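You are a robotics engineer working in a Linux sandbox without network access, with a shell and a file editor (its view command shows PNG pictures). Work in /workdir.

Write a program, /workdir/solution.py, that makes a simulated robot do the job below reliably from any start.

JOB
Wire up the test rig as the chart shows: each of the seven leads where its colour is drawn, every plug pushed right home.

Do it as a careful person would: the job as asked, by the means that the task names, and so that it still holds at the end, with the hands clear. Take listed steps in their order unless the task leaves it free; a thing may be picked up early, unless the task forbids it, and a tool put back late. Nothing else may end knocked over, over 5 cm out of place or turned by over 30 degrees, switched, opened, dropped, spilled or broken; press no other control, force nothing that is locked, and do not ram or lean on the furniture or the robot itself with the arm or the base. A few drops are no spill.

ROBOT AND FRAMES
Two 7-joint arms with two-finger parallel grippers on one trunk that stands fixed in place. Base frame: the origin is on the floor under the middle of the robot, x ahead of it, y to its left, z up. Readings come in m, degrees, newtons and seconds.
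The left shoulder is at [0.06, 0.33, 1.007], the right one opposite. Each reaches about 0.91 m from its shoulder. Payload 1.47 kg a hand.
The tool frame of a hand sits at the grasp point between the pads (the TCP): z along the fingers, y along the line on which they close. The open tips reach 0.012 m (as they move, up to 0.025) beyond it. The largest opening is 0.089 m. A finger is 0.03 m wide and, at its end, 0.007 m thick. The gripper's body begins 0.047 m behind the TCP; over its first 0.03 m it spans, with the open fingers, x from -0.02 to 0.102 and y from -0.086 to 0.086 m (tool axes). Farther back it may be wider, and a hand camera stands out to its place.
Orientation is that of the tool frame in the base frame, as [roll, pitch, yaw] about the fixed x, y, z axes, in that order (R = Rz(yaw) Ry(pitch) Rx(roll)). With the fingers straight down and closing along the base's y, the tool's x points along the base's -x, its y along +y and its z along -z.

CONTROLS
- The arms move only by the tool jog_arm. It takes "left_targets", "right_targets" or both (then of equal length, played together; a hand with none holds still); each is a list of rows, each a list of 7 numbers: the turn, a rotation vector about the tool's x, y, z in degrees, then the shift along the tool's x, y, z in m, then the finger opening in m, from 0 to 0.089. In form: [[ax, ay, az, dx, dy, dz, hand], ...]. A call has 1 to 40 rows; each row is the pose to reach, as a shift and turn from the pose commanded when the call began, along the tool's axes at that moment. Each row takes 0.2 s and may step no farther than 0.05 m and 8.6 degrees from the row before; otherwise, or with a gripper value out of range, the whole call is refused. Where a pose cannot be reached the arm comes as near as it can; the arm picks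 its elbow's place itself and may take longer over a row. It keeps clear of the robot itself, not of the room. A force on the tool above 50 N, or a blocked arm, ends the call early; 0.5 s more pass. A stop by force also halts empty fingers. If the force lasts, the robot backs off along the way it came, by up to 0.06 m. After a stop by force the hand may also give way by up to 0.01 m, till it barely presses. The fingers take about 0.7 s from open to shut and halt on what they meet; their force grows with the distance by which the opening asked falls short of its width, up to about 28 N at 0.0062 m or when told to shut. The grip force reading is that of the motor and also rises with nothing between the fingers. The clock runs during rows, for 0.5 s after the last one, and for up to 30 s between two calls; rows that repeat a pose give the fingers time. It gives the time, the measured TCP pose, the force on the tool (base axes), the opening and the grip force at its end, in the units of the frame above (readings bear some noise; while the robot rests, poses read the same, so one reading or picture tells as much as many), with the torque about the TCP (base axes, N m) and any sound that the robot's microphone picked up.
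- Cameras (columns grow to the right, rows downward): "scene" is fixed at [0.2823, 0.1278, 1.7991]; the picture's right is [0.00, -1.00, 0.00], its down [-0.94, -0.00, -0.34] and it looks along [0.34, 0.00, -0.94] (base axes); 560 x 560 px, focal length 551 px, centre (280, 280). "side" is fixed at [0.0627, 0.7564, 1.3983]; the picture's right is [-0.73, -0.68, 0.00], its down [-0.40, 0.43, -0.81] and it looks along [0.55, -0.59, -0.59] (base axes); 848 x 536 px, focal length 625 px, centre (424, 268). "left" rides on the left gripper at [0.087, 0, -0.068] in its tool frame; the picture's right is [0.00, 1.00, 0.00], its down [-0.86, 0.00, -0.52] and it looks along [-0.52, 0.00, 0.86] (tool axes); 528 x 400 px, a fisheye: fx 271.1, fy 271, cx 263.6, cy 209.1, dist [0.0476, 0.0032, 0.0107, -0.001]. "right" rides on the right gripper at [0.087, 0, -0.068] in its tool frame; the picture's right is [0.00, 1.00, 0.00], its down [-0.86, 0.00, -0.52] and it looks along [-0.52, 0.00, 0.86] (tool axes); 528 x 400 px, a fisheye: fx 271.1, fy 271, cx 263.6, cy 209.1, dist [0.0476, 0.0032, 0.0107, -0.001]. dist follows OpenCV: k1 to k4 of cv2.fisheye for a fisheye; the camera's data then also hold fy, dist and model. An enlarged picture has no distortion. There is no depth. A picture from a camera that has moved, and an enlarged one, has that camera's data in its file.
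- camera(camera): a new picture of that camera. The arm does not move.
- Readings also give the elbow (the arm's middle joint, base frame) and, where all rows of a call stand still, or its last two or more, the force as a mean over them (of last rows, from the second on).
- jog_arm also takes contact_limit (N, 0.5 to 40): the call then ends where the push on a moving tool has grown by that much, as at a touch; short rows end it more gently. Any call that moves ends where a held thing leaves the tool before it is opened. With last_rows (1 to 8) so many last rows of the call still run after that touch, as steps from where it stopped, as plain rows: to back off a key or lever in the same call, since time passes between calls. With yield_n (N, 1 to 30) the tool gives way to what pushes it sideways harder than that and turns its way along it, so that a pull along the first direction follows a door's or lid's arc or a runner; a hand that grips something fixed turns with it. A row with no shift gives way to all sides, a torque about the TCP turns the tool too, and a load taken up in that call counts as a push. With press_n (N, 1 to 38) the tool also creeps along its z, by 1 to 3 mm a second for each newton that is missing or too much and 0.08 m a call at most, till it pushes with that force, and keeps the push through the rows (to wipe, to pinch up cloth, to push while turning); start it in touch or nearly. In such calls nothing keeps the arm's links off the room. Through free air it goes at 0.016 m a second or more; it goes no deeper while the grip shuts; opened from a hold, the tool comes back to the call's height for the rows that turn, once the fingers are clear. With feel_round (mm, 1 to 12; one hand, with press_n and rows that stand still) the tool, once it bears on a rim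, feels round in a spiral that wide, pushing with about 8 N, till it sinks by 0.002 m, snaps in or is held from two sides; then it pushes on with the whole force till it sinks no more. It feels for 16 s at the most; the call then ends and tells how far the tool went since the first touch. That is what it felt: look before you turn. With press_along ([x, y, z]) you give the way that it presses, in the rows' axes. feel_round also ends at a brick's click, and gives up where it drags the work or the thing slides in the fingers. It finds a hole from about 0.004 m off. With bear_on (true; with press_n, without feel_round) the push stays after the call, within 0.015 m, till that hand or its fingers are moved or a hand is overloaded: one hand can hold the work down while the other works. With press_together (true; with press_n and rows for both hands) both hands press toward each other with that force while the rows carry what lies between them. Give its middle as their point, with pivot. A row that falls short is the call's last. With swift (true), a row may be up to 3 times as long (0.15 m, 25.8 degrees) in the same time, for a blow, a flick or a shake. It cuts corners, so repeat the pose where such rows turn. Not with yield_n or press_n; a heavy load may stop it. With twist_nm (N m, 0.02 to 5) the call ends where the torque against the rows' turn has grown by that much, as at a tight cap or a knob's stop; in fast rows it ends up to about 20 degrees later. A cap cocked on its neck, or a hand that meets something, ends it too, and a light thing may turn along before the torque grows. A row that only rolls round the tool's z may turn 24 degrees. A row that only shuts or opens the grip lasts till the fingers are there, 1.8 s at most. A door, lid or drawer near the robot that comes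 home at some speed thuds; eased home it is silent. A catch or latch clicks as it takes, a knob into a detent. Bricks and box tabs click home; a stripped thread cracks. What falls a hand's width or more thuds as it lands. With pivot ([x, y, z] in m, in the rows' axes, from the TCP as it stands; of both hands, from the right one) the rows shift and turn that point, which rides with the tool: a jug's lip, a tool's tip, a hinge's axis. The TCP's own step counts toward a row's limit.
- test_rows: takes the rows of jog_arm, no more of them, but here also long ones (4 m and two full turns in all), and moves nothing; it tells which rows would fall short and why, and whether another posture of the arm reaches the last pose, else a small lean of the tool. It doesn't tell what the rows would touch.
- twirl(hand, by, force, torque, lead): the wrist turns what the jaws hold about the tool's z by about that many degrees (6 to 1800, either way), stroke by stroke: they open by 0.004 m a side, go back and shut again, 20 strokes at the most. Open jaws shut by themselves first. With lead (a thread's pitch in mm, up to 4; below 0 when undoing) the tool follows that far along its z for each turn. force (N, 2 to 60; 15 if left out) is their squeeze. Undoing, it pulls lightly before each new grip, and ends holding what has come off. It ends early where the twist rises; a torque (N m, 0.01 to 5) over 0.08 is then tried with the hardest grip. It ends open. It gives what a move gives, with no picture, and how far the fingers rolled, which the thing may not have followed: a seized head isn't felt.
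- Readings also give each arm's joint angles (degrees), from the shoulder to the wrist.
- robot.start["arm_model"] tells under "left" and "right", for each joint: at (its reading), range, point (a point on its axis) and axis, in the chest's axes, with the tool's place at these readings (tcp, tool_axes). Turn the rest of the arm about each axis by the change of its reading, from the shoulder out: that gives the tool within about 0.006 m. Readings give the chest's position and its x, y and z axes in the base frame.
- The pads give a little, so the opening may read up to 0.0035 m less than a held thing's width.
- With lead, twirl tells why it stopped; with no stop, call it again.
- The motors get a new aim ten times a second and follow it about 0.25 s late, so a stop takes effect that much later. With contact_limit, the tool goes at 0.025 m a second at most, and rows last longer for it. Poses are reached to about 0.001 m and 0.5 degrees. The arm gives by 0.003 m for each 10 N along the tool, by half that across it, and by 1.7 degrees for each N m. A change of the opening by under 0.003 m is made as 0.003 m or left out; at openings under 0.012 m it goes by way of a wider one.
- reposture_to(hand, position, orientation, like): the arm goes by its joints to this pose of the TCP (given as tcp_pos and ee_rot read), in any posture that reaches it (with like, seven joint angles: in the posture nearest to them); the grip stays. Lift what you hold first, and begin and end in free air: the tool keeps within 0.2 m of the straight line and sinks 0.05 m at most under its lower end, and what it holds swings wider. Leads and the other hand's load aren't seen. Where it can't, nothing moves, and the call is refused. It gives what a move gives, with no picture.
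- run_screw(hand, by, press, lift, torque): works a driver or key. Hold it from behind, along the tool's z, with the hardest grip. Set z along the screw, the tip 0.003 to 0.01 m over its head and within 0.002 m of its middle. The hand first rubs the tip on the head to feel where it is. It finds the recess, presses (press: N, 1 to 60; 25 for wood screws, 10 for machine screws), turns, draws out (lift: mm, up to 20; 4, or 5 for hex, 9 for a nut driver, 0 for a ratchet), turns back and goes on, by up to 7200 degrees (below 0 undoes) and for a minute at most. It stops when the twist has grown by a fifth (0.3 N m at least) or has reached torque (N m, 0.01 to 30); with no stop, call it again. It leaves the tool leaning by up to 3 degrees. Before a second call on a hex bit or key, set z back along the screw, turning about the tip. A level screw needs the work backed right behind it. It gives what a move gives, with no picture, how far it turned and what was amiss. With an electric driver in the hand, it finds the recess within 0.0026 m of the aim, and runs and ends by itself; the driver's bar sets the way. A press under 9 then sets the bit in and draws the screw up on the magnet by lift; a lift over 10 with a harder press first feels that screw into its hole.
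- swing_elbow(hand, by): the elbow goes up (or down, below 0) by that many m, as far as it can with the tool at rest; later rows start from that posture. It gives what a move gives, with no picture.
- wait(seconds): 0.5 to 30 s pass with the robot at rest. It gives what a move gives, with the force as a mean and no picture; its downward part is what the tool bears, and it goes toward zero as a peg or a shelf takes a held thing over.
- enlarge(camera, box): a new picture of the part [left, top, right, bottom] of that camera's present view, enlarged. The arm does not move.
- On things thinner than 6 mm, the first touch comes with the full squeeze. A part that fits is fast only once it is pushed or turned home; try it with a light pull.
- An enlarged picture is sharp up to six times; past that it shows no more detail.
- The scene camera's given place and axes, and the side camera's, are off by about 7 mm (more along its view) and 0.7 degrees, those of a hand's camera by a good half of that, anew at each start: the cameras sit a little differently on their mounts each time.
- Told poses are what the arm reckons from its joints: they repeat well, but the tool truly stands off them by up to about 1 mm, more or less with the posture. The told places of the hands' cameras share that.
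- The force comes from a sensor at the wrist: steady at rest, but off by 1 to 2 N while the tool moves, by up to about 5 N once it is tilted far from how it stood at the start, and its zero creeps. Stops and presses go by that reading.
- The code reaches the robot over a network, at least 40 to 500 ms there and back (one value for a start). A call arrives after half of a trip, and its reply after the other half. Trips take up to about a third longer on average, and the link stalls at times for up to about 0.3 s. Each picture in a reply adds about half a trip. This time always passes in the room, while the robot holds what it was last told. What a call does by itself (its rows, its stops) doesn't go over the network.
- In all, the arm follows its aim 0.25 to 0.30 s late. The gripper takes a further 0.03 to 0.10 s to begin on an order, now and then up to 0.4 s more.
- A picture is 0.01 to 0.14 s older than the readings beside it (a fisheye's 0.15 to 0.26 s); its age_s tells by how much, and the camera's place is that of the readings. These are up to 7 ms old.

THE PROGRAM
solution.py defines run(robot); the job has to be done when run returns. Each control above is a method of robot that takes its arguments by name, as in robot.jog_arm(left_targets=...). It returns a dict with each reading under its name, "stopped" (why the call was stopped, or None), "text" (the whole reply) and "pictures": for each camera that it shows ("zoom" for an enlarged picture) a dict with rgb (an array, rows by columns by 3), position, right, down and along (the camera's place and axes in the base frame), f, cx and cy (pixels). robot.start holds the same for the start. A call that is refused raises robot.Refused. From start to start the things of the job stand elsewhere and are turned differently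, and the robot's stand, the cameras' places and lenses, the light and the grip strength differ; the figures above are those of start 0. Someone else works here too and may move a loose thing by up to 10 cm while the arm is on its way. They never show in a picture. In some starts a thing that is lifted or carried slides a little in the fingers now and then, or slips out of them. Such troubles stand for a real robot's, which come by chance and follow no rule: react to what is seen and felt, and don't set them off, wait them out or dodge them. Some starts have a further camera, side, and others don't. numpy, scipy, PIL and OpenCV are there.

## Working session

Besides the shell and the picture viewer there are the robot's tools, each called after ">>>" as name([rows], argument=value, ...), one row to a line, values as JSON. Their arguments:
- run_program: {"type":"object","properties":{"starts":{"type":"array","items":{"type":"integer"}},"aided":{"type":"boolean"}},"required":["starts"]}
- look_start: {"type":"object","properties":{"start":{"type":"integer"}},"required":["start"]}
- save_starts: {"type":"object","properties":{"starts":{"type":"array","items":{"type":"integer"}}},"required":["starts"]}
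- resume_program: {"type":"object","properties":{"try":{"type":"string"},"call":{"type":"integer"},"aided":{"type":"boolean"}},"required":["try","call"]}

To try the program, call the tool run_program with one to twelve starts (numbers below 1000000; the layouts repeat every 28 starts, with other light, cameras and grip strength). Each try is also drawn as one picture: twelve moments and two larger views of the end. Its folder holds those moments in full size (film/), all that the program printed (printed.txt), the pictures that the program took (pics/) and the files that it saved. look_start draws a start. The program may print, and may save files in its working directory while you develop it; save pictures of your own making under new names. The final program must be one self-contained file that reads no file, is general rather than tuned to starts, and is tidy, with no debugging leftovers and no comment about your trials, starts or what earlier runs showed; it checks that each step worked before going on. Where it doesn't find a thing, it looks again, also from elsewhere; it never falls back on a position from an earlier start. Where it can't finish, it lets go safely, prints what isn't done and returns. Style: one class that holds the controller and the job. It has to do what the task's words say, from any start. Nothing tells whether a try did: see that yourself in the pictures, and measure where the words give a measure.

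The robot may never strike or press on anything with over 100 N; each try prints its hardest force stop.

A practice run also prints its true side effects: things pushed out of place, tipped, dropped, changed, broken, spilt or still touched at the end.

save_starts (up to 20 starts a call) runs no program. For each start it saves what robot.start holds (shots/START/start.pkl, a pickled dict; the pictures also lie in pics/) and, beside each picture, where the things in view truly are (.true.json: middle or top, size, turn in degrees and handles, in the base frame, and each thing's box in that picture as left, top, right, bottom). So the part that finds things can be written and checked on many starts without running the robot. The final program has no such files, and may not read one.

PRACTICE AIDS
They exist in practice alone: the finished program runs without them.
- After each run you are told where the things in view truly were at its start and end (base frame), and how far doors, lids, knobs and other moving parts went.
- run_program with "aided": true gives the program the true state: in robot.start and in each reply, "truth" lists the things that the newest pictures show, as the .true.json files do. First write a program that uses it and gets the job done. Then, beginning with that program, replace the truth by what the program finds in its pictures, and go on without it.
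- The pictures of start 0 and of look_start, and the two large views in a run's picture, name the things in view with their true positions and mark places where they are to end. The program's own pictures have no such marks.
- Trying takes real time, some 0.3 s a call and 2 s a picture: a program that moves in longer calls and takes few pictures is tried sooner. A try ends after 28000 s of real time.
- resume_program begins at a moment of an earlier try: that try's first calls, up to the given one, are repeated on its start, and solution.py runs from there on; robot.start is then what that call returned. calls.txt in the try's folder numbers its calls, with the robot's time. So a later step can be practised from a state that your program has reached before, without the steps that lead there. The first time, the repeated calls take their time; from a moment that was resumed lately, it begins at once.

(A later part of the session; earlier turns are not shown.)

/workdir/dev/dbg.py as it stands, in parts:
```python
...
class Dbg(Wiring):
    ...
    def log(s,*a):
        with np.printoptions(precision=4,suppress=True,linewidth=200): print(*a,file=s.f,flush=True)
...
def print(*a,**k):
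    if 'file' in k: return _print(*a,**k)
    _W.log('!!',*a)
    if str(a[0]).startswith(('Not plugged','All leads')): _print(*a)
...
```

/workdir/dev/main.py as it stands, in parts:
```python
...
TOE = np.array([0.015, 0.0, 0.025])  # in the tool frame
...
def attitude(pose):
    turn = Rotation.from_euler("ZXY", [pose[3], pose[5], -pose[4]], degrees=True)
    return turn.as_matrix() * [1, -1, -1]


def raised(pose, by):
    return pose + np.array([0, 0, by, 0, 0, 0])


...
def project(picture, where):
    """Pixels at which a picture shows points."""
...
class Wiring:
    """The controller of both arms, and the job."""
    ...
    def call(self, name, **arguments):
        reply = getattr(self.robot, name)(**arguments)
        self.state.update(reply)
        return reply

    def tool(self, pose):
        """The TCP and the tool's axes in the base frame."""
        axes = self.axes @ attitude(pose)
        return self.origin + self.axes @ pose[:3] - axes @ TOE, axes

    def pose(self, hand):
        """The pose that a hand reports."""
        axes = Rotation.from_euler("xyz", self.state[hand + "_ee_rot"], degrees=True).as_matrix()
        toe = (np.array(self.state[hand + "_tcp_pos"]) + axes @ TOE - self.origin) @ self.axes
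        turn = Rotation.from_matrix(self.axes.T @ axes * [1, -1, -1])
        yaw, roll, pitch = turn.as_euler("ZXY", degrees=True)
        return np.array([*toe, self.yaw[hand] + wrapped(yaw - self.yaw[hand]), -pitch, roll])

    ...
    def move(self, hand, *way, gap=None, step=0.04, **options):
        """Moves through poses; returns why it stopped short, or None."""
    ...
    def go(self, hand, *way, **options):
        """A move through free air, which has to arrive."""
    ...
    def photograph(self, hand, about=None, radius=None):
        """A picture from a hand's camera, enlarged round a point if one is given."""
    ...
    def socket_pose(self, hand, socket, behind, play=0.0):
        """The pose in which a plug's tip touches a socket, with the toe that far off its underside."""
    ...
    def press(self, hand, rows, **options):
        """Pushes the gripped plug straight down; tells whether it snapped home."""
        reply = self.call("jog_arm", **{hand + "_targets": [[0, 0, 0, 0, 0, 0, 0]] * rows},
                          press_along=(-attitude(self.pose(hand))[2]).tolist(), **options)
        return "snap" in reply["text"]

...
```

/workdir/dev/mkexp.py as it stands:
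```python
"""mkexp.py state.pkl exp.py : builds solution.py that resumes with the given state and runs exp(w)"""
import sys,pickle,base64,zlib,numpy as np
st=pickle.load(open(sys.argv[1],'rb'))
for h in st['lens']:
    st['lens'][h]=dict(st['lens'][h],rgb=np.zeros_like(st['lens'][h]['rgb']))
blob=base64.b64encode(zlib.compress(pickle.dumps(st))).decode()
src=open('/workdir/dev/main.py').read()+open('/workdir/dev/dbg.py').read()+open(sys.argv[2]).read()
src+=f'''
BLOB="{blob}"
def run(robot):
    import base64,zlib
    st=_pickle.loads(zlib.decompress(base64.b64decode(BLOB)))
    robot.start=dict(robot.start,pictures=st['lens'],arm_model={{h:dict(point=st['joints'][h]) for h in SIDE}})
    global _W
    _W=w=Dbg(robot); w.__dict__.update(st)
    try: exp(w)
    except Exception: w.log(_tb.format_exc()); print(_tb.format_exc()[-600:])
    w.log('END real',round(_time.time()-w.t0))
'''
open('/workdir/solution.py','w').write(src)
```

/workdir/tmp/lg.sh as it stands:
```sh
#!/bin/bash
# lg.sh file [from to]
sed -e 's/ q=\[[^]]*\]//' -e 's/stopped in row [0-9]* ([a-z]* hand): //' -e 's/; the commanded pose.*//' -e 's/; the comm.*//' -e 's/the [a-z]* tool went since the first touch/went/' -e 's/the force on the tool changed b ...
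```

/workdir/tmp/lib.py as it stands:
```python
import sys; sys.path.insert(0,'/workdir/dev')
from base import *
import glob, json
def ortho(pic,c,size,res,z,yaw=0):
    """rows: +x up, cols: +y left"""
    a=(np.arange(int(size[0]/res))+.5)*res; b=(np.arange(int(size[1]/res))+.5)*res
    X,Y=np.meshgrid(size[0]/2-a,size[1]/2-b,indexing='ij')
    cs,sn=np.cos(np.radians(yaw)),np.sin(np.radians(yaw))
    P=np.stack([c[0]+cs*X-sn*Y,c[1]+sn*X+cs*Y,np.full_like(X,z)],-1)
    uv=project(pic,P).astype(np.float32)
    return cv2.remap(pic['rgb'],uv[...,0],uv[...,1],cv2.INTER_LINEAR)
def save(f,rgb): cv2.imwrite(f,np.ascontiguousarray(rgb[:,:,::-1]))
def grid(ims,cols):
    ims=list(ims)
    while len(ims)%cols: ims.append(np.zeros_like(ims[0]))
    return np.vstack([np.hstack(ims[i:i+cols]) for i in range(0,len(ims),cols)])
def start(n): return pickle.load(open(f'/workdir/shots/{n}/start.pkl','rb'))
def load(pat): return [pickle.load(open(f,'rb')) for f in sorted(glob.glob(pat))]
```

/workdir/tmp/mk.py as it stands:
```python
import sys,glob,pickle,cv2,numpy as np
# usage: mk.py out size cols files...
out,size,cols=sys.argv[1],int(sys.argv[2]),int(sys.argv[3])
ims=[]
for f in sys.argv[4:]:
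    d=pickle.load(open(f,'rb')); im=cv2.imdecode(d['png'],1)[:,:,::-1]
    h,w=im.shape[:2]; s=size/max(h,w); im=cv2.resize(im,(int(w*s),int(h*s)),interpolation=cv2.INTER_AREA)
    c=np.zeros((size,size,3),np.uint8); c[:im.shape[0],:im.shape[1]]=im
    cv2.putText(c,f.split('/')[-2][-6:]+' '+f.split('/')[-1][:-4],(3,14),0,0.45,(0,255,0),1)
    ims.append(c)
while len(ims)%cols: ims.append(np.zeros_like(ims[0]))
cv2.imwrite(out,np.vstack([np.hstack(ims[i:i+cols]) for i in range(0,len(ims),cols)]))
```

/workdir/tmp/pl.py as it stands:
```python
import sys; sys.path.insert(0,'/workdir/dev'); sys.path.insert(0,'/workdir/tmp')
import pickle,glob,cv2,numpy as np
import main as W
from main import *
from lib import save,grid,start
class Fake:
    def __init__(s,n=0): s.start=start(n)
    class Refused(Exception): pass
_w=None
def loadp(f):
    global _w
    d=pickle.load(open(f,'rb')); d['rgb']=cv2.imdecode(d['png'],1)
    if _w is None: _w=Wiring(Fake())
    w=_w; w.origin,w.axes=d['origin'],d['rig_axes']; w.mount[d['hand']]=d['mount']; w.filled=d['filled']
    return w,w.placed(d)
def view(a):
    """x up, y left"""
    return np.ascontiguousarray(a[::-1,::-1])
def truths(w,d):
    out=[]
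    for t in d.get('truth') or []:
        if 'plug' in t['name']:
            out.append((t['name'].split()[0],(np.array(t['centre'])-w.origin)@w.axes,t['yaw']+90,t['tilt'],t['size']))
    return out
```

>>> run_program(starts=[0,1,4], aided=true)

```text
start 0: the program ran to its end; ended at 429 s after 228 calls; force stops 0; side effects: tr red lead b is still touched; picture: runs/017_start0/film.png
truly, at the start (base frame, m): black lead middle [0.658, 0.296, 0.753]; black plug middle [0.53, 0.311, 0.756], turned -89.0 degrees; black plug middle [0.531, 0.277, 0.756], turned -89.0 degrees; red lead middle [0.707, 0.357, 0.753]; red plug middle [0.59, 0.383, 0.756], turned -72.0 degrees; red plug middle [0.601, 0.351, 0.756], turned -72.0 degrees; yellow lead middle [0.596, 0.415, 0.753]; yellow plug middle [0.468, 0.393, 0.756], turned -73.0 degrees; yellow plug middle [0.478, 0.36, 0.756], turned -73.0 degrees; grey lead middle [0.625, 0.576, 0.753]; grey plug middle [0.506, 0.529, 0.756], turned -51.0 degrees; grey plug middle [0.527, 0.503, 0.756], turned -51.0 degrees; white lead middle [0.702, -0.17, 0.754]; white plug middle [0.592, -0.111, 0.754], turned -106.0 degrees; white plug middle [0.582, -0.139, 0.754], turned -111.0 degrees; blue lead middle [0.716, -0.179, 0.754]
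truly, at the end (base frame, m): black lead middle [0.639, 0.149, 0.842]; black plug middle [0.667, 0.193, 0.829], turned -180.0 degrees; black plug middle [0.567, 0.225, 0.795], turned -90.0 degrees; red lead middle [0.599, 0.333, 0.756]; red plug middle [0.614, 0.251, 0.767], turned 75.0 degrees; red plug middle [0.471, 0.318, 0.756], turned -62.0 degrees; yellow lead middle [0.595, 0.393, 0.762]; yellow plug middle [0.467, 0.401, 0.756], turned -45.0 degrees; yellow plug middle [0.467, 0.381, 0.756], turned -165.0 degrees; grey lead middle [0.625, 0.576, 0.753]; grey plug middle [0.506, 0.529, 0.756], turned -51.0 degrees; grey plug middle [0.527, 0.503, 0.756], turned -51.0 degrees; white lead middle [0.702, -0.17, 0.754]; white plug middle [0.592, -0.111, 0.754], turned -106.0 degrees; white plug middle [0.582, -0.139, 0.754], turned -111.0 degrees; blue lead middle [0.716, -0.179, 0.754]
+ "_targets": [[0, 0, 0, 0, 0, 0, gap]] * 2})
    ~~~~~~~~~^^^^^^^^^^^^^^^^^^^^^^^^^^^^^^^^^^^^^^^^^^^^^^^^^^^^^^^^^^^^^^^^^
  File "solution.py", line 947, in call
    if _time.time()-s.t0>CAP: raise KeyError('time cap')
                              ^^^^^^^^^^^^^^^^^^^^^^^^^^
KeyError: 'time cap'

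start 1: the program ran to its end; ended at 354 s after 197 calls; force stops 0; side effects: none; picture: runs/017_start1/film.png
truly, at the start (base frame, m): black lead middle [0.607, 0.377, 0.753]; black plug middle [0.479, 0.355, 0.756], turned -73.0 degrees; black plug middle [0.489, 0.323, 0.756], turned -73.0 degrees; red lead middle [0.678, 0.469, 0.754]; red plug middle [0.549, 0.458, 0.756], turned -79.0 degrees; red plug middle [0.556, 0.425, 0.756], turned -78.0 degrees; yellow lead middle [0.572, 0.465, 0.753]; yellow plug middle [0.443, 0.46, 0.756], turned -80.0 degrees; yellow plug middle [0.448, 0.427, 0.756], turned -80.0 degrees; grey lead middle [0.695, 0.613, 0.753]; grey plug middle [0.57, 0.6, 0.756], turned -76.0 degrees; grey plug middle [0.578, 0.567, 0.756], turned -76.0 degrees; white lead middle [0.594, -0.075, 0.752]; white plug middle [0.47, -0.055, 0.754], turned -91.0 degrees; white plug middle [0.469, -0.089, 0.754], turned -91.0 degrees; blue lead middle [0.616, -0.158, 0.752]
truly, at the end (base frame, m): black lead middle [0.603, 0.299, 0.801]; black plug middle [0.517, 0.275, 0.795], turned -90.0 degrees; black plug middle [0.486, 0.314, 0.756], turned -93.0 degrees; red lead middle [0.642, 0.349, 0.798]; red plug middle [0.512, 0.453, 0.758], turned 160.0 degrees; red plug middle [0.617, 0.278, 0.829], turned -91.0 degrees; yellow lead middle [0.573, 0.465, 0.753]; yellow plug middle [0.443, 0.459, 0.756], turned -75.0 degrees; yellow plug middle [0.451, 0.426, 0.756], turned -81.0 degrees; grey lead middle [0.695, 0.613, 0.753]; grey plug middle [0.57, 0.6, 0.756], turned -76.0 degrees; grey plug middle [0.578, 0.567, 0.756], turned -76.0 degrees; white lead middle [0.594, -0.075, 0.752]; white plug middle [0.47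, -0.055, 0.754], turned -91.0 degrees; white plug middle [0.469, -0.089, 0.754], turned -91.0 degrees; blue lead middle [0.616, -0.158, 0.752]
 move
    stopped = self.call("jog_arm", **rows, **options)["stopped"]
              ~~~~~~~~~^^^^^^^^^^^^^^^^^^^^^^^^^^^^^^
  File "solution.py", line 947, in call
    if _time.time()-s.t0>CAP: raise KeyError('time cap')
                              ^^^^^^^^^^^^^^^^^^^^^^^^^^
KeyError: 'time cap'

start 4: the program ran to its end; ended at 428 s after 218 calls; force stops 0; side effects: tr yellow lead b is still touched; picture: runs/017_start4/film.png
truly, at the start (base frame, m): black lead middle [0.599, 0.291, 0.753]; black plug middle [0.477, 0.327, 0.756], turned -103.0 degrees; black plug middle [0.469, 0.294, 0.756], turned -103.0 degrees; red lead middle [0.502, 0.312, 0.755]; red plug middle [0.375, 0.312, 0.756], turned -84.0 degrees; red plug middle [0.378, 0.278, 0.756], turned -84.0 degrees; yellow lead middle [0.605, 0.389, 0.753]; yellow plug middle [0.493, 0.455, 0.756], turned -113.0 degrees; yellow plug middle [0.48, 0.423, 0.756], turned -113.0 degrees; grey lead middle [0.61, 0.474, 0.753]; grey plug middle [0.502, 0.539, 0.756], turned -113.0 degrees; grey plug middle [0.488, 0.507, 0.756], turned -113.0 degrees; white lead middle [0.475, -0.077, 0.759]; white plug middle [0.343, -0.087, 0.754], turned -76.0 degrees; white plug middle [0.367, -0.104, 0.754], turned -77.0 degrees; blue lead middle [0.558, -0.213, 0.752]
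truly, at the end (base frame, m): black lead middle [0.517, 0.284, 0.78]; black plug middle [0.467, 0.225, 0.795], turned -90.0 degrees; black plug middle [0.441, 0.412, 0.756], turned -155.0 degrees; red lead middle [0.586, 0.193, 0.846]; red plug middle [0.567, 0.228, 0.829], turned -90.0 degrees; red plug middle [0.567, 0.107, 0.803], turned 0.0 degrees; yellow lead middle [0.519, 0.269, 0.839]; yellow plug middle [0.5, 0.436, 0.758], turned 100.0 degrees; yellow plug middle [0.467, 0.183, 0.817], turned -91.0 degrees; grey lead middle [0.61, 0.474, 0.753]; grey plug middle [0.502, 0.539, 0.756], turned -113.0 degrees; grey plug middle [0.488, 0.507, 0.756], turned -113.0 degrees; white lead middle [0.475, -0.077, 0.759]; white plug middle [0.343, -0.087, 0.754], turned -76.0 degrees; white plug middle [0.367, -0.104, 0.754], turned -77.0 degrees; blue lead middle [0.558, -0.213, 0.752]
re = self.call("enlarge", camera=hand, box=box)["pictures"]["zoom"]
              ~~~~~~~~~^^^^^^^^^^^^^^^^^^^^^^^^^^^^^^^^^
  File "solution.py", line 947, in call
    if _time.time()-s.t0>CAP: raise KeyError('time cap')
                              ^^^^^^^^^^^^^^^^^^^^^^^^^^
KeyError: 'time cap'
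```

```bash
cd /workdir; cat > tmp/ev.sh <<'E'
#!/bin/bash
# ev.sh file [from to]: compact event view
W=400 /workdir/tmp/lg.sh "$1" ${2:-1} ${3:-\$} | grep -v -E 'aim<|let_go|back_off|pic [0-9]* (find_plugs|hover|survey)|rest<|reach_for<|^RIG' | sed -E 's/stops so far.*//; s/ t=[0-9]+//; s/<[a-z_]+//; s/  +/ /g; s/gap=/g/; s/, /,/g; s/^( detect (\([^)]*\) ?){1,2}).*/\1/' | cut -c1-${W:-140}
E
chmod +x tmp/ev.sh; for s in 0 1 4; do echo "#### $s"; tmp/ev.sh runs/017_start$s/log.txt | grep -v -E '^ (File|  |detect|pic)|^Trace' | grep -v -E '^ *(w\.|self\.|if |raise|return|~|\^|r=|super|def )' | head -78; done
```

```text
#### 0
== black jig - call 27 real 65
>> take banana [-30. 95. 0.] 0
 36 touch_down l [-17.3 95.1 -0.5 | 0 -30.0 0] F=[-0.4,-0.2,0.7] g22.0 TOUCH
 37 fingers l [-17.2 95.0 -0.4 | 0 -30.0 0] F=[-0.4,-0.5,0.4] g12.0
 38 take l [5.8 42.9 110.4 | -0 59.9 -0] F=[0.2,0.9,0.1] g12.0
 39 push_in l [6.6 43.2 86.3 | -0 59.9 -0] F=[0.2,0.4,0.3] g12.0
 41 press l [5.5 42.5 64.3 | 0 63.7 0] F=[1.2,0.4,0.7] g12.0 went: [-0.0006,-0.0001,-0.0128] heard: snap SANK
== black supply - call 43 real 127
>> take banana [-30. 136. 0.] 348
 cannot follow [ 0.1065 0.0111 0.1448 0. 60. 0. ]
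 no way
>> shift banana [-30. 136. 0.] 348
 53 touch_down l [-16.7 134.1 0.2 | -12 -7.9 0] F=[-0.3,-0.2,0.5] g21.6 TOUCH
 54 fingers l [-16.7 133.9 0.1 | -12 -7.9 -0] F=[-0.1,-0.3,0.4] g12.0
 55 shift l [-2.8 167.6 12.9 | -12 -8.1 -0] F=[-0.2,-0.2,0.1] g12.0
 56 touch_down l [-1.8 167.0 0.7 | -12 -8.0 -0] F=[-0.3,-0.7,1.2] g12.0 TOUCH
>> take banana [-15. 171. 0.] 336
 cannot follow [ 0.1065 0.0111 0.1448 0. 60. 0. ]
 no way
>> shift banana [-15. 171. 0.] 336
 68 touch_down l [-3.7 165.4 0.3 | -24 -8.1 0] F=[-0.2,-0.4,0.5] g22.4 TOUCH
 69 fingers l [-3.7 165.4 0.3 | -24 -8.1 0] F=[-0.3,-0.3,0.4] g12.3
 70 shift l [-33.8 239.5 12.3 | -24 -7.8 0] F=[0.1,-0.6,0.0] g12.0
 71 touch_down l [-32.7 239.7 3.7 | -24 -8.2 -0] F=[0.0,-0.4,1.6] g12.0 TOUCH
>> take banana [-44. 245. 0.] 324
 cannot follow [ 0.1065 0.0111 0.1448 0. 60. 0. ]
 no way
>> nudge banana [-44. 245. 0.] 324
 no way
>> shift banana [-44. 245. 0.] 324
 83 touch_down l [-26.7 233.2 10.7 | -36 20.0 0] F=[0.2,0.0,0.6] g22.4 TOUCH
 84 fingers l [-26.6 233.2 10.8 | -36 20.0 0] F=[-0.1,0.0,0.2] g12.0
 85 shift l [-27.9 261.9 22.7 | -36 20.1 -0] F=[0.1,-0.2,0.1] g12.0
 86 touch_down l [-28.1 263.4 10.7 | -36 19.8 0] F=[0.1,0.0,0.5] g12.0 TOUCH
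>> take banana [-44. 274. 0.] 316
 cannot follow [ 0.1065 0.0111 0.1448 0. 60. 0. ]
 no way
>> nudge banana [-44. 274. 0.] 316
 no way
>> shift banana [-44. 274. 0.] 316
 98 touch_down l [-34.7 264.4 0.4 | -44 -8.1 -0] F=[-0.2,-0.4,0.7] g21.6 TOUCH
 99 fingers l [-34.7 264.5 0.5 | -44 -8.1 -0] F=[-0.3,-0.3,0.3] g12.0
 100 shift l [-66.3 265.7 12.1 | -44 -8.1 0] F=[-0.2,-0.3,0.1] g12.0
 101 touch_down l [-65.2 265.9 0.2 | -44 -8.2 -0] F=[-0.1,-0.1,0.8] g12.0 TOUCH
>> take banana [-74. 274. 0.] 316
 112 touch_down l [-65.2 266.1 0.3 | -44 -29.9 -0] F=[-0.4,-0.1,0.8] g21.6 TOUCH
 113 fingers l [-65.2 266.0 0.3 | -44 -29.9 -0] F=[-0.2,-0.2,0.3] g12.0
 114 take l [105.8 10.5 144.7 | -0 60.0 -0] F=[0.1,0.8,0.3] g12.0
 115 push_in l [106.6 11.2 119.8 | -0 60.0 -0] F=[0.1,0.9,0.4] g12.0
 117 press l [105.7 10.6 99.9 | -0 63.3 -0] F=[0.3,0.2,1.4] g12.0 went: [-0.0004,-0.0002,-0.0124] heard: snap SANK
== red supply + call 119 real 328
>> take banana [ 41. 173. 0.] 20
 cannot follow [ 0.1065 0.0463 0.1448 0. 60. 0. ]
 no way
>> take banana [ 30. 203. 0.] 16
 129 touch_down l [42.2 206.5 -0.7 | 16 -30.0 0] F=[-0.4,-0.4,0.7] g21.6 TOUCH
 130 fingers l [42.8 205.8 0.9 | 16 -29.9 -0] F=[0.1,-1.6,3.3] g12.3
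 131 take l [41.5 206.3 205.5 | 16 -29.9 0] F=[-0.3,-0.1,-0.3] g12.3 left hand out of reach,approached as far as the arm can: row 8 (row 8: 
 132 take l [106.8 46.4 144.0 | -0 59.7 0] F=[-0.2,1.4,0.1] g12.0
 133 push_in l [107.7 45.8 122.9 | -0 60.6 0] F=[-1.9,1.7,5.4] g12.0
 134 push_in l [108.2 45.8 122.9 | 0 60.3 -0] F=[-2.4,1.4,9.7] g12.0
!! red to supply +: the left hand did not arrive (out of reach)
>> take banana [ 39. 143. 0.] 328
 no way
>> shift banana [ 39. 143. 0.] 328
 cannot follow [ -0.034 0.1481 0. -32. -8. 0. ]
 146 touch_down l [53.0 134.2 3.2 | -32 7.8 0] F=[-0.9,0.2,0.9] g21.6 TOUCH
 147 fingers l [52.9 134.2 3.2 | -32 7.8 0] F=[-0.4,0.4,0.3] g12.0
 148 shift l [-30.7 146.1 14.9 | -32 8.0 -0] F=[0.1,0.1,0.1] g12.0
 149 touch_down l [-30.2 145.8 3.7 | -32 8.0 -0] F=[-0.2,0.3,0.5] g12.0 TOUCH
>> take banana [-38. 134. 0.] 32
 cannot follow [ 0.1065 0.0463 0.1448 0. 60. 0. ]
 no way
>> shift banana [-38. 134. 0.] 32
 161 touch_down l [-26.9 140.0 -0.9 | 32 -8.2 -0] F=[-0.2,0.0,0.6] g21.6 TOUCH
 162 fingers l [-26.9 140.1 -0.9 | 32 -8.2 -0] F=[-0.4,0.2,0.2] g12.0
 163 shift l [-48.8 161.9 11.5 | 32 -7.6 0] F=[-0.1,0.3,-0.1] g12.0
 164 touch_down l [-48.9 161.9 -0.9 | 32 -8.3 -0] F=[-0.5,0.4,0.3] g12.0 TOUCH
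#### 1
== black jig - call 30 real 71
>> take banana [-20. 93. 0.] 16
 no way
>> take banana [-30. 125. 0.] 16
 39 touch_down l [-19.0 127.8 0.6 | 16 -30.3 -0] F=[0.1,-0.2,0.8] g21.6 TOUCH
 40 fingers l [-19.1 127.8 0.6 | 16 -30.3 -0] F=[0.2,-0.4,0.3] g12.0
 41 take l [4.8 43.0 110.7 | -0 60.1 0] F=[1.6,1.0,0.2] g12.0
 42 push_in l [6.2 43.0 86.1 | 0 60.2 -0] F=[1.4,0.9,0.3] g12.0
 44 press l [5.1 41.8 65.5 | 0 64.0 -0] F=[2.4,0.3,1.9] g12.0 went: [-0.0004,-0.0003,-0.0124] heard: snap SANK
== black supply - call 46 real 131
>> take banana [-19. 80. 0.] 356
 no way
>> shift banana [-19. 80. 0.] 356
 no way
>> nudge banana [-19. 80. 0.] 356
 no way
>> take banana [-18. 80. 0.] 356
 no way
>> shift banana [-18. 80. 0.] 356
 no way
>> nudge banana [-18. 80. 0.] 356
 no way
>> take banana [-19. 80. 0.] 356
 no way
>> shift banana [-19. 80. 0.] 356
 no way
>> nudge banana [-19. 80. 0.] 356
 no way
>> take banana [-19. 80. 0.] 356
 no way
>> shift banana [-19. 80. 0.] 356
 no way
>> nudge banana [-19. 80. 0.] 356
 no way
>> take banana [-19. 80. 0.] 356
 no way
>> shift banana [-19. 80. 0.] 356
 no way
>> nudge banana [-19. 80. 0.] 356
 no way
>> take banana [-19. 80. 0.] 356
 no way
>> shift banana [-19. 80. 0.] 356
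 no way
>> nudge banana [-19. 80. 0.] 356
 no way
>> take banana [-19. 79. 0.] 356
 no way
>> shift banana [-19. 79. 0.] 356
 no way
>> nudge banana [-19. 79. 0.] 356
 no way
== red supply + call 102 real 240
>> take banana [ 47. 194. 0.] 12
 111 touch_down l [58.6 196.6 4.3 | 12 -30.1 0] F=[-0.3,-0.7,2.0] g21.6 TOUCH
 112 fingers l [58.5 196.7 4.4 | 12 -30.1 0] F=[0.0,0.0,0.7] g12.0
 113 take l [101.9 45.6 143.2 | -0 60.3 0] F=[1.3,0.9,0.4] g12.0
 114 push_in l [102.1 45.9 120.4 | -0 60.0 -0] F=[1.4,1.0,0.2] g12.0
 116 press l [101.2 44.7 100.0 | -1 69.5 -0] F=[1.8,0.4,2.1] g12.0 went: [-0.0005,0.0,-0.0156] heard: snap SANK
== red meter A call 118 real 298
>> take banana [ 30. 220. 0.] 324
 127 touch_down l [39.4 212.5 3.1 | -36 -30.0 -0] F=[-0.2,-0.2,2.2] g21.6 TOUCH
 128 fingers l [39.3 212.4 3.2 | -36 -30.0 -0] F=[0.0,-0.5,1.5] g12.0
 129 take l [102.9 -75.1 118.9 | -0 60.2 -0] F=[1.4,0.9,0.5] g12.0
 130 push_in l [103.1 -75.4 94.0 | -0 60.2 -0] F=[1.5,0.9,0.2] g12.0
 132 press l [98.4 -75.9 83.8 | -0 64.0 -1] F=[-0.4,1.1,3.2] g12.0 went: [-0.0041,-0.0008,-0.0073] SANK
 133 press l [97.1 -75.9 83.4 | -0 67.8 -1] F=[-2.3,1.1,23.5] g12.0
 134 push_in l [98.1 -76.0 83.6 | -0 66.4 -1] F=[5.9,0.5,3.4] g12.0
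 135 push_in l [100.4 -74.7 91.5 | 0 59.2 0] F=[1.5,0.8,0.3] g12.0
 136 push_in l [103.6 -74.9 93.9 | 0 60.3 -0] F=[1.5,1.2,0.4] g12.0
 138 press l [98.2 -76.2 83.4 | 0 65.0 -0] F=[-0.6,1.6,2.7] g12.0 went: [-0.0051,-0.0018,-0.0078] SANK
 139 press l [96.1 -76.2 83.1 | 1 69.6 -1] F=[-2.1,1.2,23.7] g12.0
 140 push_in l [97.0 -76.4 83.5 | 1 68.0 -0] F=[7.1,0.3,2.3] g12.0
 141 push_in l [101.1 -74.2 92.1 | 0 59.8 -0] F=[1.6,0.8,0.3] g12.0
 142 push_in l [103.5 -75.6 94.3 | 0 60.1 0] F=[1.5,1.0,0.2] g12.0
 143 press l [101.8 -76.6 81.2 | 0 64.2 -0] F=[2.0,1.0,2.0] g12.0 went: [-0.0004,0.0,-0.0053] SANK
 144 press l [101.8 -76.3 80.9 | 1 67.7 -1] F=[0.2,1.8,23.3] g12.0
 145 push_in l [102.8 -76.4 80.6 | 1 66.1 -0] F=[10.1,0.4,-2.3] g12.0
#### 4
== black jig - call 34 real 84
>> take banana [ 10. 111. 0.] 348
 no way
>> take banana [ 17. 144. 0.] 348
 43 touch_down l [29.0 142.0 0.9 | -12 -29.9 0] F=[-0.5,0.1,0.8] g22.6 TOUCH
 44 fingers l [28.9 141.9 1.0 | -12 -29.9 0] F=[-0.5,-0.3,0.4] g11.8
 45 take l [5.5 43.9 111.5 | -0 60.0 -0] F=[0.8,0.5,0.7] g11.8
 46 push_in l [4.6 43.2 85.3 | -0 60.2 0] F=[0.4,0.3,0.9] g11.8
 48 press l [3.8 42.7 66.2 | -0 63.9 -0] F=[1.8,-0.1,1.8] g11.8 went: [-0.0014,0.0001,-0.0125] heard: snap SANK
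== black supply - call 50 real 157
>> take banana [-12. 100. 0.] 332
 no way
>> shift banana [-12. 100. 0.] 332
 59 touch_down l [9.2 91.6 17.9 | -28 34.8 0] F=[0.1,0.3,1.1] g21.5 TOUCH
 60 fingers l [8.9 91.4 17.9 | -28 34.8 0] F=[0.0,0.3,0.8] g15.5
 61 shift l [-23.6 146.6 29.7 | -28 35.1 -0] F=[0.4,0.0,0.2] g15.5
 62 touch_down l [-22.8 146.5 18.0 | -28 35.2 0] F=[0.1,-0.2,1.0] g15.5 TOUCH
>> take banana [-43. 159. 0.] 312
 cannot follow [ 0.1065 0.0111 0.1448 0. 60. 0. ]
 no way
>> shift banana [-43. 159. 0.] 312
 cannot follow [ -0.0363 0.1903 0. -48. -8. 0. ]
 75 touch_down l [-30.7 146.1 4.8 | -48 7.8 0] F=[0.0,-0.1,0.7] g22.6 TOUCH
 76 fingers l [-30.6 146.1 4.8 | -48 7.8 0] F=[-0.2,-0.1,0.3] g11.8
 77 shift l [-34.4 187.8 16.6 | -48 8.3 0] F=[-0.2,-0.4,0.2] g11.8
 78 touch_down l [-33.5 187.3 4.9 | -48 7.8 0] F=[-0.3,-0.1,0.6] g11.8 TOUCH
>> take banana [-45. 200. 0.] 308
 cannot follow [ 0.1065 0.0111 0.1448 0. 60. 0. ]
 no way
>> nudge banana [-45. 200. 0.] 308
 no way
>> shift banana [-45. 200. 0.] 308
 cannot follow [ -0.067 0.1898 0. -52. -8. 0. ]
 91 touch_down l [-34.8 186.3 5.1 | -52 8.2 0] F=[-0.4,-0.2,1.1] g21.5 TOUCH
 92 fingers l [-34.7 186.2 5.1 | -52 8.2 0] F=[0.0,-0.3,0.8] g11.8
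 93 shift l [-65.2 186.5 16.8 | -52 7.7 -0] F=[0.3,-0.2,0.2] g11.8
 94 touch_down l [-64.0 186.5 4.9 | -52 8.1 0] F=[-0.4,-0.3,1.0] g11.8 TOUCH
>> take banana [-73. 198. 0.] 312
 cannot follow [ 0.1065 0.0111 0.1448 0. 60. 0. ]
 no way
>> nudge banana [-73. 198. 0.] 312
 no way
>> shift banana [-73. 198. 0.] 312
 cannot follow [ -0.0663 0.2203 0. -48. -8. 0. ]
 107 touch_down l [-60.9 185.2 5.1 | -48 8.1 0] F=[-0.4,0.0,1.0] g22.6 TOUCH
 108 fingers l [-60.9 185.2 5.1 | -48 8.1 0] F=[-0.4,-0.2,0.9] g11.8
 109 shift l [-64.3 217.8 16.4 | -48 7.7 -0] F=[-0.2,-0.3,0.3] g11.8
 110 touch_down l [-63.2 217.6 4.9 | -48 8.1 0] F=[-0.1,-0.3,1.4] g11.8 TOUCH
>> take banana [-67. 220. 0.] 308
 cannot follow [ 0.1065 0.0111 0.1448 0. 60. 0. ]
 no way
>> nudge banana [-67. 220. 0.] 308
 no way
>> shift banana [-67. 220. 0.] 308
 cannot follow [ -0.052 0.2348 0. -52. -8. 0. ]
 123 touch_down l [-56.2 206.8 4.6 | -52 7.7 -0] F=[-0.2,-0.3,0.4] g21.5 TOUCH
 124 fingers l [-56.2 206.8 4.6 | -52 7.7 -0] F=[-0.3,-0.4,0.1] g11.8
 125 shift l [-49.5 231.0 16.9 | -52 8.3 0] F=[-0.2,-0.3,0.5] g11.8
 126 touch_down l [-49.2 232.2 4.8 | -52 7.8 0] F=[-0.7,-0.3,0.7] g11.8 TOUCH
>> take banana [-51. 230. 0.] 300
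 cannot follow [ 0.1065 0.0111 0.1448 0. 60. 0. ]
 no way
>> nudge banana [-51. 230. 0.] 300
 no way
>> shift banana [-51. 230. 0.] 300
 cannot follow [ -0.0235 0.2337 0. -60. -8. 0. ]
 139 touch_down l [-42.0 216.2 4.8 | -60 7.7 0] F=[-0.7,-0.4,0.8] g22.6 TOUCH
 140 fingers l [-41.9 216.2 4.9 | -60 7.8 0] F=[-0.4,-0.2,0.7] g11.8
 141 shift l [-22.0 230.0 16.2 | -60 7.9 -0] F=[-0.5,-0.2,0.0] g11.8
 142 touch_down l [-21.6 230.7 5.0 | -60 8.1 0] F=[-0.9,-0.5,0.6] g11.8 TOUCH
>> take banana [-27. 236. 0.] 296
 cannot follow [ 0.1065 0.0111 0.1448 0. 60. 0. ]
 no way
>> nudge banana [-27. 236. 0.] 296
 no way
>> shift banana [-27. 236. 0.] 296
 cannot follow [ -0.0393 0.2483 0. -64. -8. 0. ]
 155 touch_down l [-19.3 219.8 4.8 | -64 8.0 0] F=[-0.9,-0.4,0.2] g22.6 TOUCH
```

```bash
cd /workdir; cat > tmp/hv.py <<'E'
from pl import *
for f in sys.argv[1:]:
    w,p=loadp(f); d=pickle.load(open(f,'rb')); P=d['pose']
    for t in d['truth'] or []:
        if 'plug' in t['name']:
            c=(np.array(t['centre'])-w.origin)@w.axes
            if np.linalg.norm(c-P[:3])<0.035: print(f[-28:-10],d['job'][1],np.round((c-P[:3])*1e3,1),'tilt',t['tilt'],'yaw',t['yaw'],'lean',round(P[4],1))
E
python tmp/hv.py runs/017_start*/p*hover.pkl; python tmp/mk.py tmp/a.png 330 4 $(ls runs/017_start1/p*hover.pkl | head -4) $(ls runs/017_start1/p*look_closely.pkl | tail -3|head -2) $(ls runs/017_start4/p*hover.pkl | tail -2)
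```

```text
ns/017_start0/p010 jig - [ -6.2   1.4 -19.8] tilt 1 yaw -91.0 lean 59.9
ns/017_start0/p021 supply - [ -6.2   2.4 -22.4] tilt 1 yaw -180.0 lean 60.0
ns/017_start1/p011 jig - [ -6.2  -0.5 -19.8] tilt 0 yaw -90.0 lean 60.2
ns/017_start1/p028 supply + [ -2.2  -0.5 -20.1] tilt 0 yaw -89.0 lean 60.0
ns/017_start1/p031 meter A [ -4.2  -0.2 -20.7] tilt 7 yaw -180.0 lean 60.2
ns/017_start1/p032 meter A [ -4.7   0.3 -19.6] tilt 7 yaw -180.0 lean 60.3
ns/017_start1/p035 meter A [ -4.6  -0.5 -19.9] tilt 7 yaw -180.0 lean 60.0
ns/017_start1/p036 meter A [ -5.2  -0.1 -19. ] tilt 6 yaw -180.0 lean 59.7
ns/017_start4/p012 jig - [ -6.2   1.3 -20. ] tilt 0 yaw -91.0 lean 60.2
ns/017_start4/p029 supply + [ -5.5   0.9 -19.6] tilt 1 yaw -90.0 lean 59.8
ns/017_start4/p034 meter A [ -5.7   1.5 -20.2] tilt 1 yaw 0.0 lean 59.9
```

View /workdir/tmp/a.png

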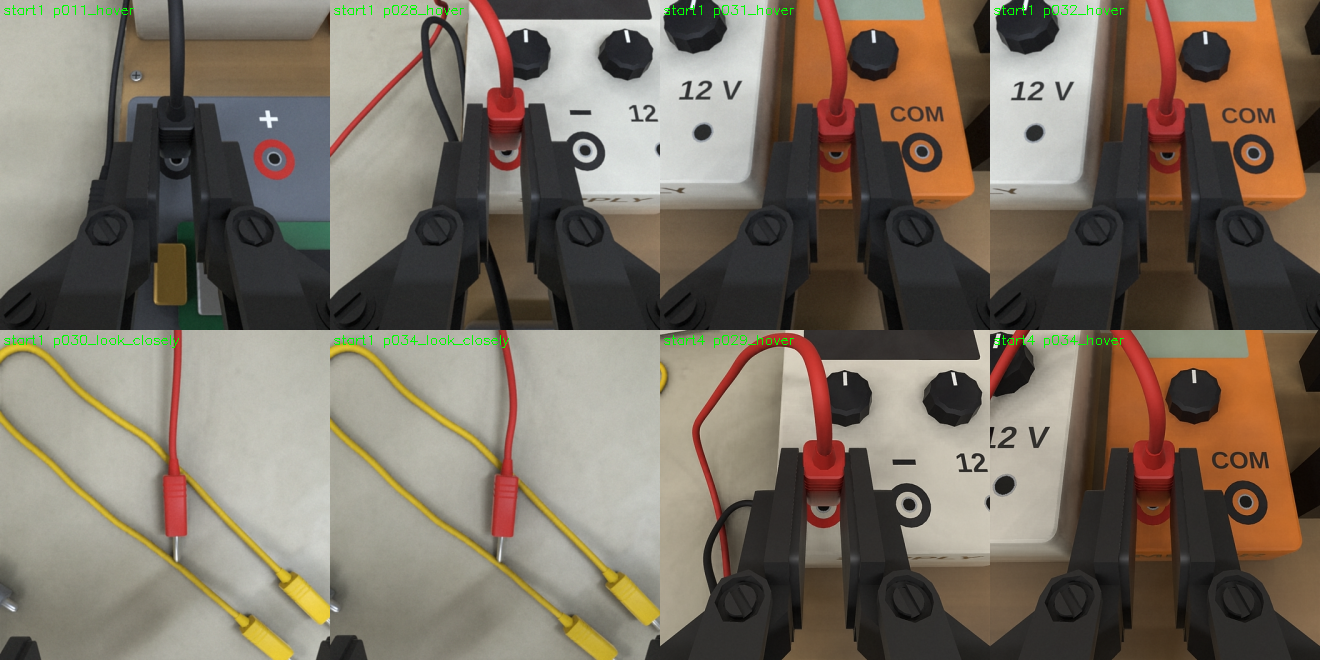

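```bash
cd /workdir; cat > dev/x4.py <<'E'
def exp(w):
    h='left'; w.yaw[h]=0; w.gap[h]=0
    def T():
        p=w.pose(h); F=np.array(w.state[h+'_wrist_force']); M=np.array(w.state[h+'_wrist_torque'])
        tcp=w.tool(p)[0]; at=w.origin+w.axes@(w.sockets['meter A']-[0,0,0.004])
        w.log('      M',M,'about socket',M+np.cross(tcp-at,F))
    def piv(): 
        p=w.pose(h); return (TOE+attitude(p).T@[-0.003,0,-0.044]).tolist()
    mouth=w.socket_pose(h,'meter A',0.028,0.003)
    def up(): w.move(h,raised(w.pose(h),mouth[2]+0.008-w.pose(h)[2]),step=0.005); w.go(h,raised(mouth,0.005)); T()
    T()
    w.log('V0 light feel'); Wiring.press(w,h,3,press_n=9,feel_round=6); T(); up()
    w.log('V1 pivot'); ok=Wiring.press(w,h,3,press_n=24,feel_round=6,pivot=piv()); T()
    if ok: return
    w.log('V2 rock')
    p=w.pose(h); pv=(TOE+attitude(p).T@(w.sockets['meter A']-[0,0,0.004]-p[:3]))
    for a in (3,3,3,3):
        r=w.call('jog_arm',left_targets=[[0,a*k/3,0,0,0,0,0] for k in (1,2,3,3,3)],pivot=pv.tolist(),press_n=22,press_along=(-attitude(w.pose(h))[2]).tolist()); T()
        if 'snap' in r['text']: break
E
python dev/mkexp.py runs/017_start1/state_0118.pkl dev/x4.py
```

```text
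(no output)
```

>>> resume_program(try="017_start1", call=130)

```text
start 1: the program ran to its end; ended at 264 s after 8 calls; force stops 0; side effects: tr red lead a is still touched; picture: runs/018_start1/film.png
truly, at the start (base frame, m): black lead middle [0.607, 0.377, 0.753]; black plug middle [0.479, 0.355, 0.756], turned -73.0 degrees; black plug middle [0.489, 0.323, 0.756], turned -73.0 degrees; red lead middle [0.678, 0.469, 0.754]; red plug middle [0.549, 0.458, 0.756], turned -79.0 degrees; red plug middle [0.556, 0.425, 0.756], turned -78.0 degrees; yellow lead middle [0.572, 0.465, 0.753]; yellow plug middle [0.443, 0.46, 0.756], turned -80.0 degrees; yellow plug middle [0.448, 0.427, 0.756], turned -80.0 degrees; grey lead middle [0.695, 0.613, 0.753]; grey plug middle [0.57, 0.6, 0.756], turned -76.0 degrees; grey plug middle [0.578, 0.567, 0.756], turned -76.0 degrees; white lead middle [0.594, -0.075, 0.752]; white plug middle [0.47, -0.055, 0.754], turned -91.0 degrees; white plug middle [0.469, -0.089, 0.754], turned -91.0 degrees; blue lead middle [0.616, -0.158, 0.752]
truly, at the end (base frame, m): black lead middle [0.603, 0.299, 0.801]; black plug middle [0.517, 0.275, 0.795], turned -90.0 degrees; black plug middle [0.486, 0.314, 0.756], turned -93.0 degrees; red lead middle [0.623, 0.192, 0.912]; red plug middle [0.614, 0.15, 0.813], turned 180.0 degrees; red plug middle [0.617, 0.278, 0.829], turned -91.0 degrees; yellow lead middle [0.574, 0.465, 0.753]; yellow plug middle [0.443, 0.46, 0.756], turned -80.0 degrees; yellow plug middle [0.452, 0.427, 0.756], turned -81.0 degrees; grey lead middle [0.695, 0.613, 0.753]; grey plug middle [0.57, 0.6, 0.756], turned -76.0 degrees; grey plug middle [0.578, 0.567,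 0.756], turned -76.0 degrees; white lead middle [0.594, -0.075, 0.752]; white plug middle [0.47, -0.055, 0.754], turned -91.0 degrees; white plug middle [0.469, -0.089, 0.754], turned -91.0 degrees; blue lead middle [0.616, -0.158, 0.752]
```

```bash
cd /workdir; W=200 tmp/lg.sh runs/018_start1/log.txt
```

```text
      M [-0.06  0.15 -0.11] about socket [-0.1069  0.2334 -0.1336]
V0 light feel
  119 t=238 press<exp l [95.9 -75.5 82.7 | 1 62.6 -1] F=[-0.9, -0.1, 12.3] gap=12.0 went: [-0.0068, -0.001, -0.0076]
      M [-0.12 -0.06 -0.18] about socket [-0.1278  0.3185 -0.1775]
  120 t=239 up<exp l [95.6 -73.4 89.2 | 1 61.6 -0] F=[1.5, 0.8, 0.5] gap=12.0
  121 t=240 up<exp l [102.9 -75.3 94.1 | 0 60.2 -0] F=[1.5, 1.0, 0.4] gap=12.0
      M [-0.06  0.18 -0.13] about socket [-0.1127  0.2697 -0.1565]
V1 pivot
  122 t=258 press<exp l [102.6 -82.2 85.1 | -0 61.5 -0] F=[4.5, 2.4, 7.7] gap=12.0 went: [-0.0002, -0.0066, -0.0024]
      M [ 0.   -0.24 -0.07] about socket [-0.1562  0.1617 -0.1039]
V2 rock
  123 t=259 exp<run l [98.6 -83.1 82.6 | -0 65.1 -0] F=[-3.5, 2.6, 19.4] gap=12.0
      M [-0.01 -0.43 -0.09] about socket [-0.2594  0.0338 -0.1972]
  124 t=261 exp<run l [94.0 -83.3 75.6 | -1 67.7 -0] F=[-5.5, 2.3, 15.6] gap=12.0
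      M [-0.03 -0.35 -0.07] about socket [-0.2225  0.0337 -0.1944]
  125 t=262 exp<run l [92.5 -83.5 73.9 | -0 70.6 -0] F=[-4.2, 2.1, 21.8] gap=12.0
      M [ 0.06 -0.07 -0.17] about socket [-0.1752  0.6134 -0.2811]
  126 t=264 exp<run l [91.1 -83.7 74.3 | -1 73.4 -0] F=[-4.4, 2.0, 21.6] gap=12.0
      M [ 0.05 -0.16 -0.12] about socket [-0.181   0.5366 -0.2316]
END real 102
```

```bash
cd /workdir; cat > dev/x5.py <<'E'
def exp(w):
    h='left'; w.yaw[h]=0; w.gap[h]=0; S='jig -'
    log=w.log; w.log=lambda *a:None
    def truth():
        w.call('camera',camera=h); P=w.pose(h)
        for t in w.truth or []:
            c=(np.array(t['centre'])-w.origin)@w.axes if 'plug' in t['name'] else 9
            if np.linalg.norm(c-P[:3])<0.035: return f"rel {np.round((c-P[:3])*1e3,1)} tilt {t['tilt']}"
    mouth=w.socket_pose(h,S,0.028,0.0)
    tipt=attitude(mouth).T@[-0.006,0,-0.044]
    def trial(dl,dx,pv,**kw):
        m=mouth.copy(); m[4]+=dl; m[:3]=w.sockets[S]+[dx,0,0]-attitude(m)@tipt
        w.go(h,raised(m,0.006)); t0=truth()
        if pv is not None: kw['pivot']=(TOE+tipt*pv).tolist()
        r=w.call('jog_arm',left_targets=[[0]*7]*3,press_along=(-attitude(w.pose(h))[2]).tolist(),**kw)
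        p=w.pose(h); F=w.state[h+'_wrist_force']
        log(dl,dx,pv,{k:v for k,v in kw.items() if k!='pivot'},'|',t0,'-> z',round(p[2]*1e3,1),'x',round(p[0]*1e3,1),'lean',round(p[4],1),F,'SNAP' if 'snap' in r['text'] else '',(r['stopped'] or '')[:20],truth())
        w.move(h,raised(p,0.03),step=0.004)
    for dl,dx,pv in ((0,0,1),(0,0,None),(-3,0,None),(0,0.003,1),(0,-0.003,1),(0,0.003,None),(0,-0.003,None),(-6,0,1),(6,0,1),(-6,0,None),(6,0,None)):
        trial(dl,dx,pv,press_n=24,feel_round=5)
    w.log=log
E
python dev/mkexp.py runs/017_start1/state_0030.pkl dev/x5.py
```

```text
(no output)
```

>>> resume_program(try="017_start1", call=42, aided=true)

```text
start 1: the program ran to its end; ended at 235 s after 55 calls; force stops 0; side effects: tr black lead a is still touched; picture: runs/019_start1/film.png
truly, at the start (base frame, m): black lead middle [0.607, 0.377, 0.753]; black plug middle [0.479, 0.355, 0.756], turned -73.0 degrees; black plug middle [0.489, 0.323, 0.756], turned -73.0 degrees; red lead middle [0.678, 0.469, 0.754]; red plug middle [0.549, 0.458, 0.756], turned -79.0 degrees; red plug middle [0.556, 0.425, 0.756], turned -78.0 degrees; yellow lead middle [0.572, 0.465, 0.753]; yellow plug middle [0.443, 0.46, 0.756], turned -80.0 degrees; yellow plug middle [0.448, 0.427, 0.756], turned -80.0 degrees; grey lead middle [0.695, 0.613, 0.753]; grey plug middle [0.57, 0.6, 0.756], turned -76.0 degrees; grey plug middle [0.578, 0.567, 0.756], turned -76.0 degrees; white lead middle [0.594, -0.075, 0.752]; white plug middle [0.47, -0.055, 0.754], turned -91.0 degrees; white plug middle [0.469, -0.089, 0.754], turned -91.0 degrees; blue lead middle [0.616, -0.158, 0.752]
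truly, at the end (base frame, m): black lead middle [0.6, 0.302, 0.829]; black plug middle [0.511, 0.285, 0.837], turned -89.0 degrees; black plug middle [0.488, 0.313, 0.756], turned -63.0 degrees; red lead middle [0.678, 0.469, 0.754]; red plug middle [0.549, 0.458, 0.756], turned -79.0 degrees; red plug middle [0.556, 0.425, 0.756], turned -78.0 degrees; yellow lead middle [0.572, 0.465, 0.753]; yellow plug middle [0.443, 0.46, 0.756], turned -80.0 degrees; yellow plug middle [0.448, 0.427, 0.756], turned -80.0 degrees; grey lead middle [0.695, 0.613, 0.753]; grey plug middle [0.57, 0.6, 0.756], turned -76.0 degrees; grey plug middle [0.578, 0.567, 0.756], turned -76.0 degrees; white lead middle [0.594, -0.075, 0.752]; white plug middle [0.47, -0.055, 0.754], turned -91.0 degrees; white plug middle [0.469, -0.089, 0.754], turned -91.0 degrees; blue lead middle [0.616, -0.158, 0.752]
```

```bash
cd /workdir; sed "s/{'press_n': 24, 'feel_round': 5}//" runs/019_start1/log.txt | cut -c1-200
```

```text
0 0 1  | rel [ -5.9  -0.5 -20.1] tilt 0 -> z 65.1 x 5.5 lean 61.4 [1.5, 0.7, 2.1] SNAP stopped in row 3 (le rel [ -5.5  -0.2 -19.8] tilt 1
0 0 None  | rel [ -5.3  -0.4 -19.3] tilt 0 -> z 65.4 x 5.1 lean 64.0 [3.2, 0.6, 1.2] SNAP stopped in row 3 (le rel [ -5.1  -0.4 -20.1] tilt 1
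-3 0 None  | rel [ -7.9  -0.1 -18.7] tilt 6 -> z 64.9 x 5.9 lean 65.2 [2.0, 0.6, 1.1] SNAP stopped in row 3 (le rel [ -6.    0.  -19.6] tilt 0
0 0.003 1  | rel [ -7.5  -0.8 -18.9] tilt 6 -> z 64.8 x 6.1 lean 64.6 [0.9, 0.4, 1.5] SNAP stopped in row 3 (le rel [ -6.2  -0.4 -19.5] tilt 0
0 -0.003 1  | rel [ -7.5  -0.4 -19.2] tilt 5 -> z 64.4 x 6.9 lean 63.3 [1.3, 1.1, 0.3] SNAP stopped in row 3 (le rel [ -7.   -0.4 -19.2] tilt 1
0 0.003 None  | rel [ -7.7   0.4 -18.9] tilt 5 -> z 64.8 x 5.6 lean 65.7 [2.1, 0.5, 1.0] SNAP stopped in row 3 (le rel [ -5.7   0.  -19.5] tilt 0
0 -0.003 None  | rel [ -8.1  -0.3 -18.6] tilt 5 -> z 79.0 x 7.3 lean 60.8 [3.3, 3.9, 8.4]   rel [ -8.4  -0.5 -17.7] tilt 8
-6 0 1  | rel [-10.9   0.5 -16.6] tilt 15 -> z 74.1 x 16.6 lean 54.6 [1.3, 1.1, 2.7]  stopped in row 3 (le rel [-10.7  -0.  -16.8] tilt 16
6 0 1  | rel [ -7.4   0.3 -18.4] tilt 4 -> z 65.9 x 7.4 lean 67.8 [1.6, 1.5, -4.2]  stopped in row 3 (le rel [ -6.5  -0.1 -18.6] tilt 2
-6 0 None  | rel [-11.1  -0.3 -16.8] tilt 16 -> z 73.5 x 15.5 lean 56.6 [1.8, 1.2, 1.9]  stopped in row 3 (le rel [-10.5   0.4 -17.3] tilt 14
6 0 None  | rel [ -7.3   0.2 -18.9] tilt 4 -> z 79.7 x 0.1 lean 66.4 [-1.8, 0.2, 9.6]   rel [ -7.2  -0.  -18.4] tilt 4
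END real 414
```

```bash
cd /workdir; cat > dev/x6.py <<'E'
def exp(w):
    h='left'; w.yaw[h]=0; p=w.pose(h)
    a=w.photograph(h,p[:3]+[-0.006,0,-0.02],0.08)['rgb']
    for t in w.truth or []:
        if 'plug' in t['name']: w.log(t['name'],np.round(((np.array(t['centre'])-w.origin)@w.axes-p[:3])*1e3),t['tilt'])
    cam=w.robot.camera(camera='side')['pictures']['side']; cam['axes']=np.array([cam['right'],cam['down'],cam['along']])
    u,v=project(cam,w.tool(p)[0]).astype(int).tolist()
    b=w.robot.enlarge(camera='side',box=[u-70,v-60,u+90,v+100])['pictures']['zoom']['rgb']
    cv2.imwrite('o.png',np.hstack([cv2.resize(i,(500,500)) for i in (a,b)])[...,::-1])
E
python dev/mkexp.py runs/017_start0/state_0119.pkl dev/x6.py
```

```text
(no output)
```

>>> resume_program(try="017_start0", call=134, aided=true)

```text
start 0: the program ran to its end; ended at 255 s after 3 calls; force stops 0; side effects: tr red lead a is still touched; picture: runs/020_start0/film.png
truly, at the start (base frame, m): black lead middle [0.658, 0.296, 0.753]; black plug middle [0.53, 0.311, 0.756], turned -89.0 degrees; black plug middle [0.531, 0.277, 0.756], turned -89.0 degrees; red lead middle [0.707, 0.357, 0.753]; red plug middle [0.59, 0.383, 0.756], turned -72.0 degrees; red plug middle [0.601, 0.351, 0.756], turned -72.0 degrees; yellow lead middle [0.596, 0.415, 0.753]; yellow plug middle [0.468, 0.393, 0.756], turned -73.0 degrees; yellow plug middle [0.478, 0.36, 0.756], turned -73.0 degrees; grey lead middle [0.625, 0.576, 0.753]; grey plug middle [0.506, 0.529, 0.756], turned -51.0 degrees; grey plug middle [0.527, 0.503, 0.756], turned -51.0 degrees; white lead middle [0.702, -0.17, 0.754]; white plug middle [0.592, -0.111, 0.754], turned -106.0 degrees; white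 plug middle [0.582, -0.139, 0.754], turned -111.0 degrees; blue lead middle [0.716, -0.179, 0.754]
truly, at the end (base frame, m): black lead middle [0.639, 0.149, 0.842]; black plug middle [0.667, 0.193, 0.829], turned -180.0 degrees; black plug middle [0.567, 0.225, 0.795], turned -90.0 degrees; red lead middle [0.713, 0.255, 0.809]; red plug middle [0.671, 0.227, 0.845], turned -92.0 degrees; red plug middle [0.597, 0.33, 0.758], turned -35.0 degrees; yellow lead middle [0.595, 0.383, 0.762]; yellow plug middle [0.467, 0.401, 0.756], turned -13.0 degrees; yellow plug middle [0.468, 0.379, 0.756], turned 151.0 degrees; grey lead middle [0.625, 0.576, 0.753]; grey plug middle [0.506, 0.529, 0.756], turned -51.0 degrees; grey plug middle [0.527, 0.503, 0.756], turned -51.0 degrees; white lead middle [0.702, -0.17, 0.754]; white plug middle [0.592, -0.111, 0.754], turned -106.0 degrees; white plug middle [0.582, -0.139, 0.754], turned -111.0 degrees; blue lead middle [0.716, -0.179, 0.754]
```

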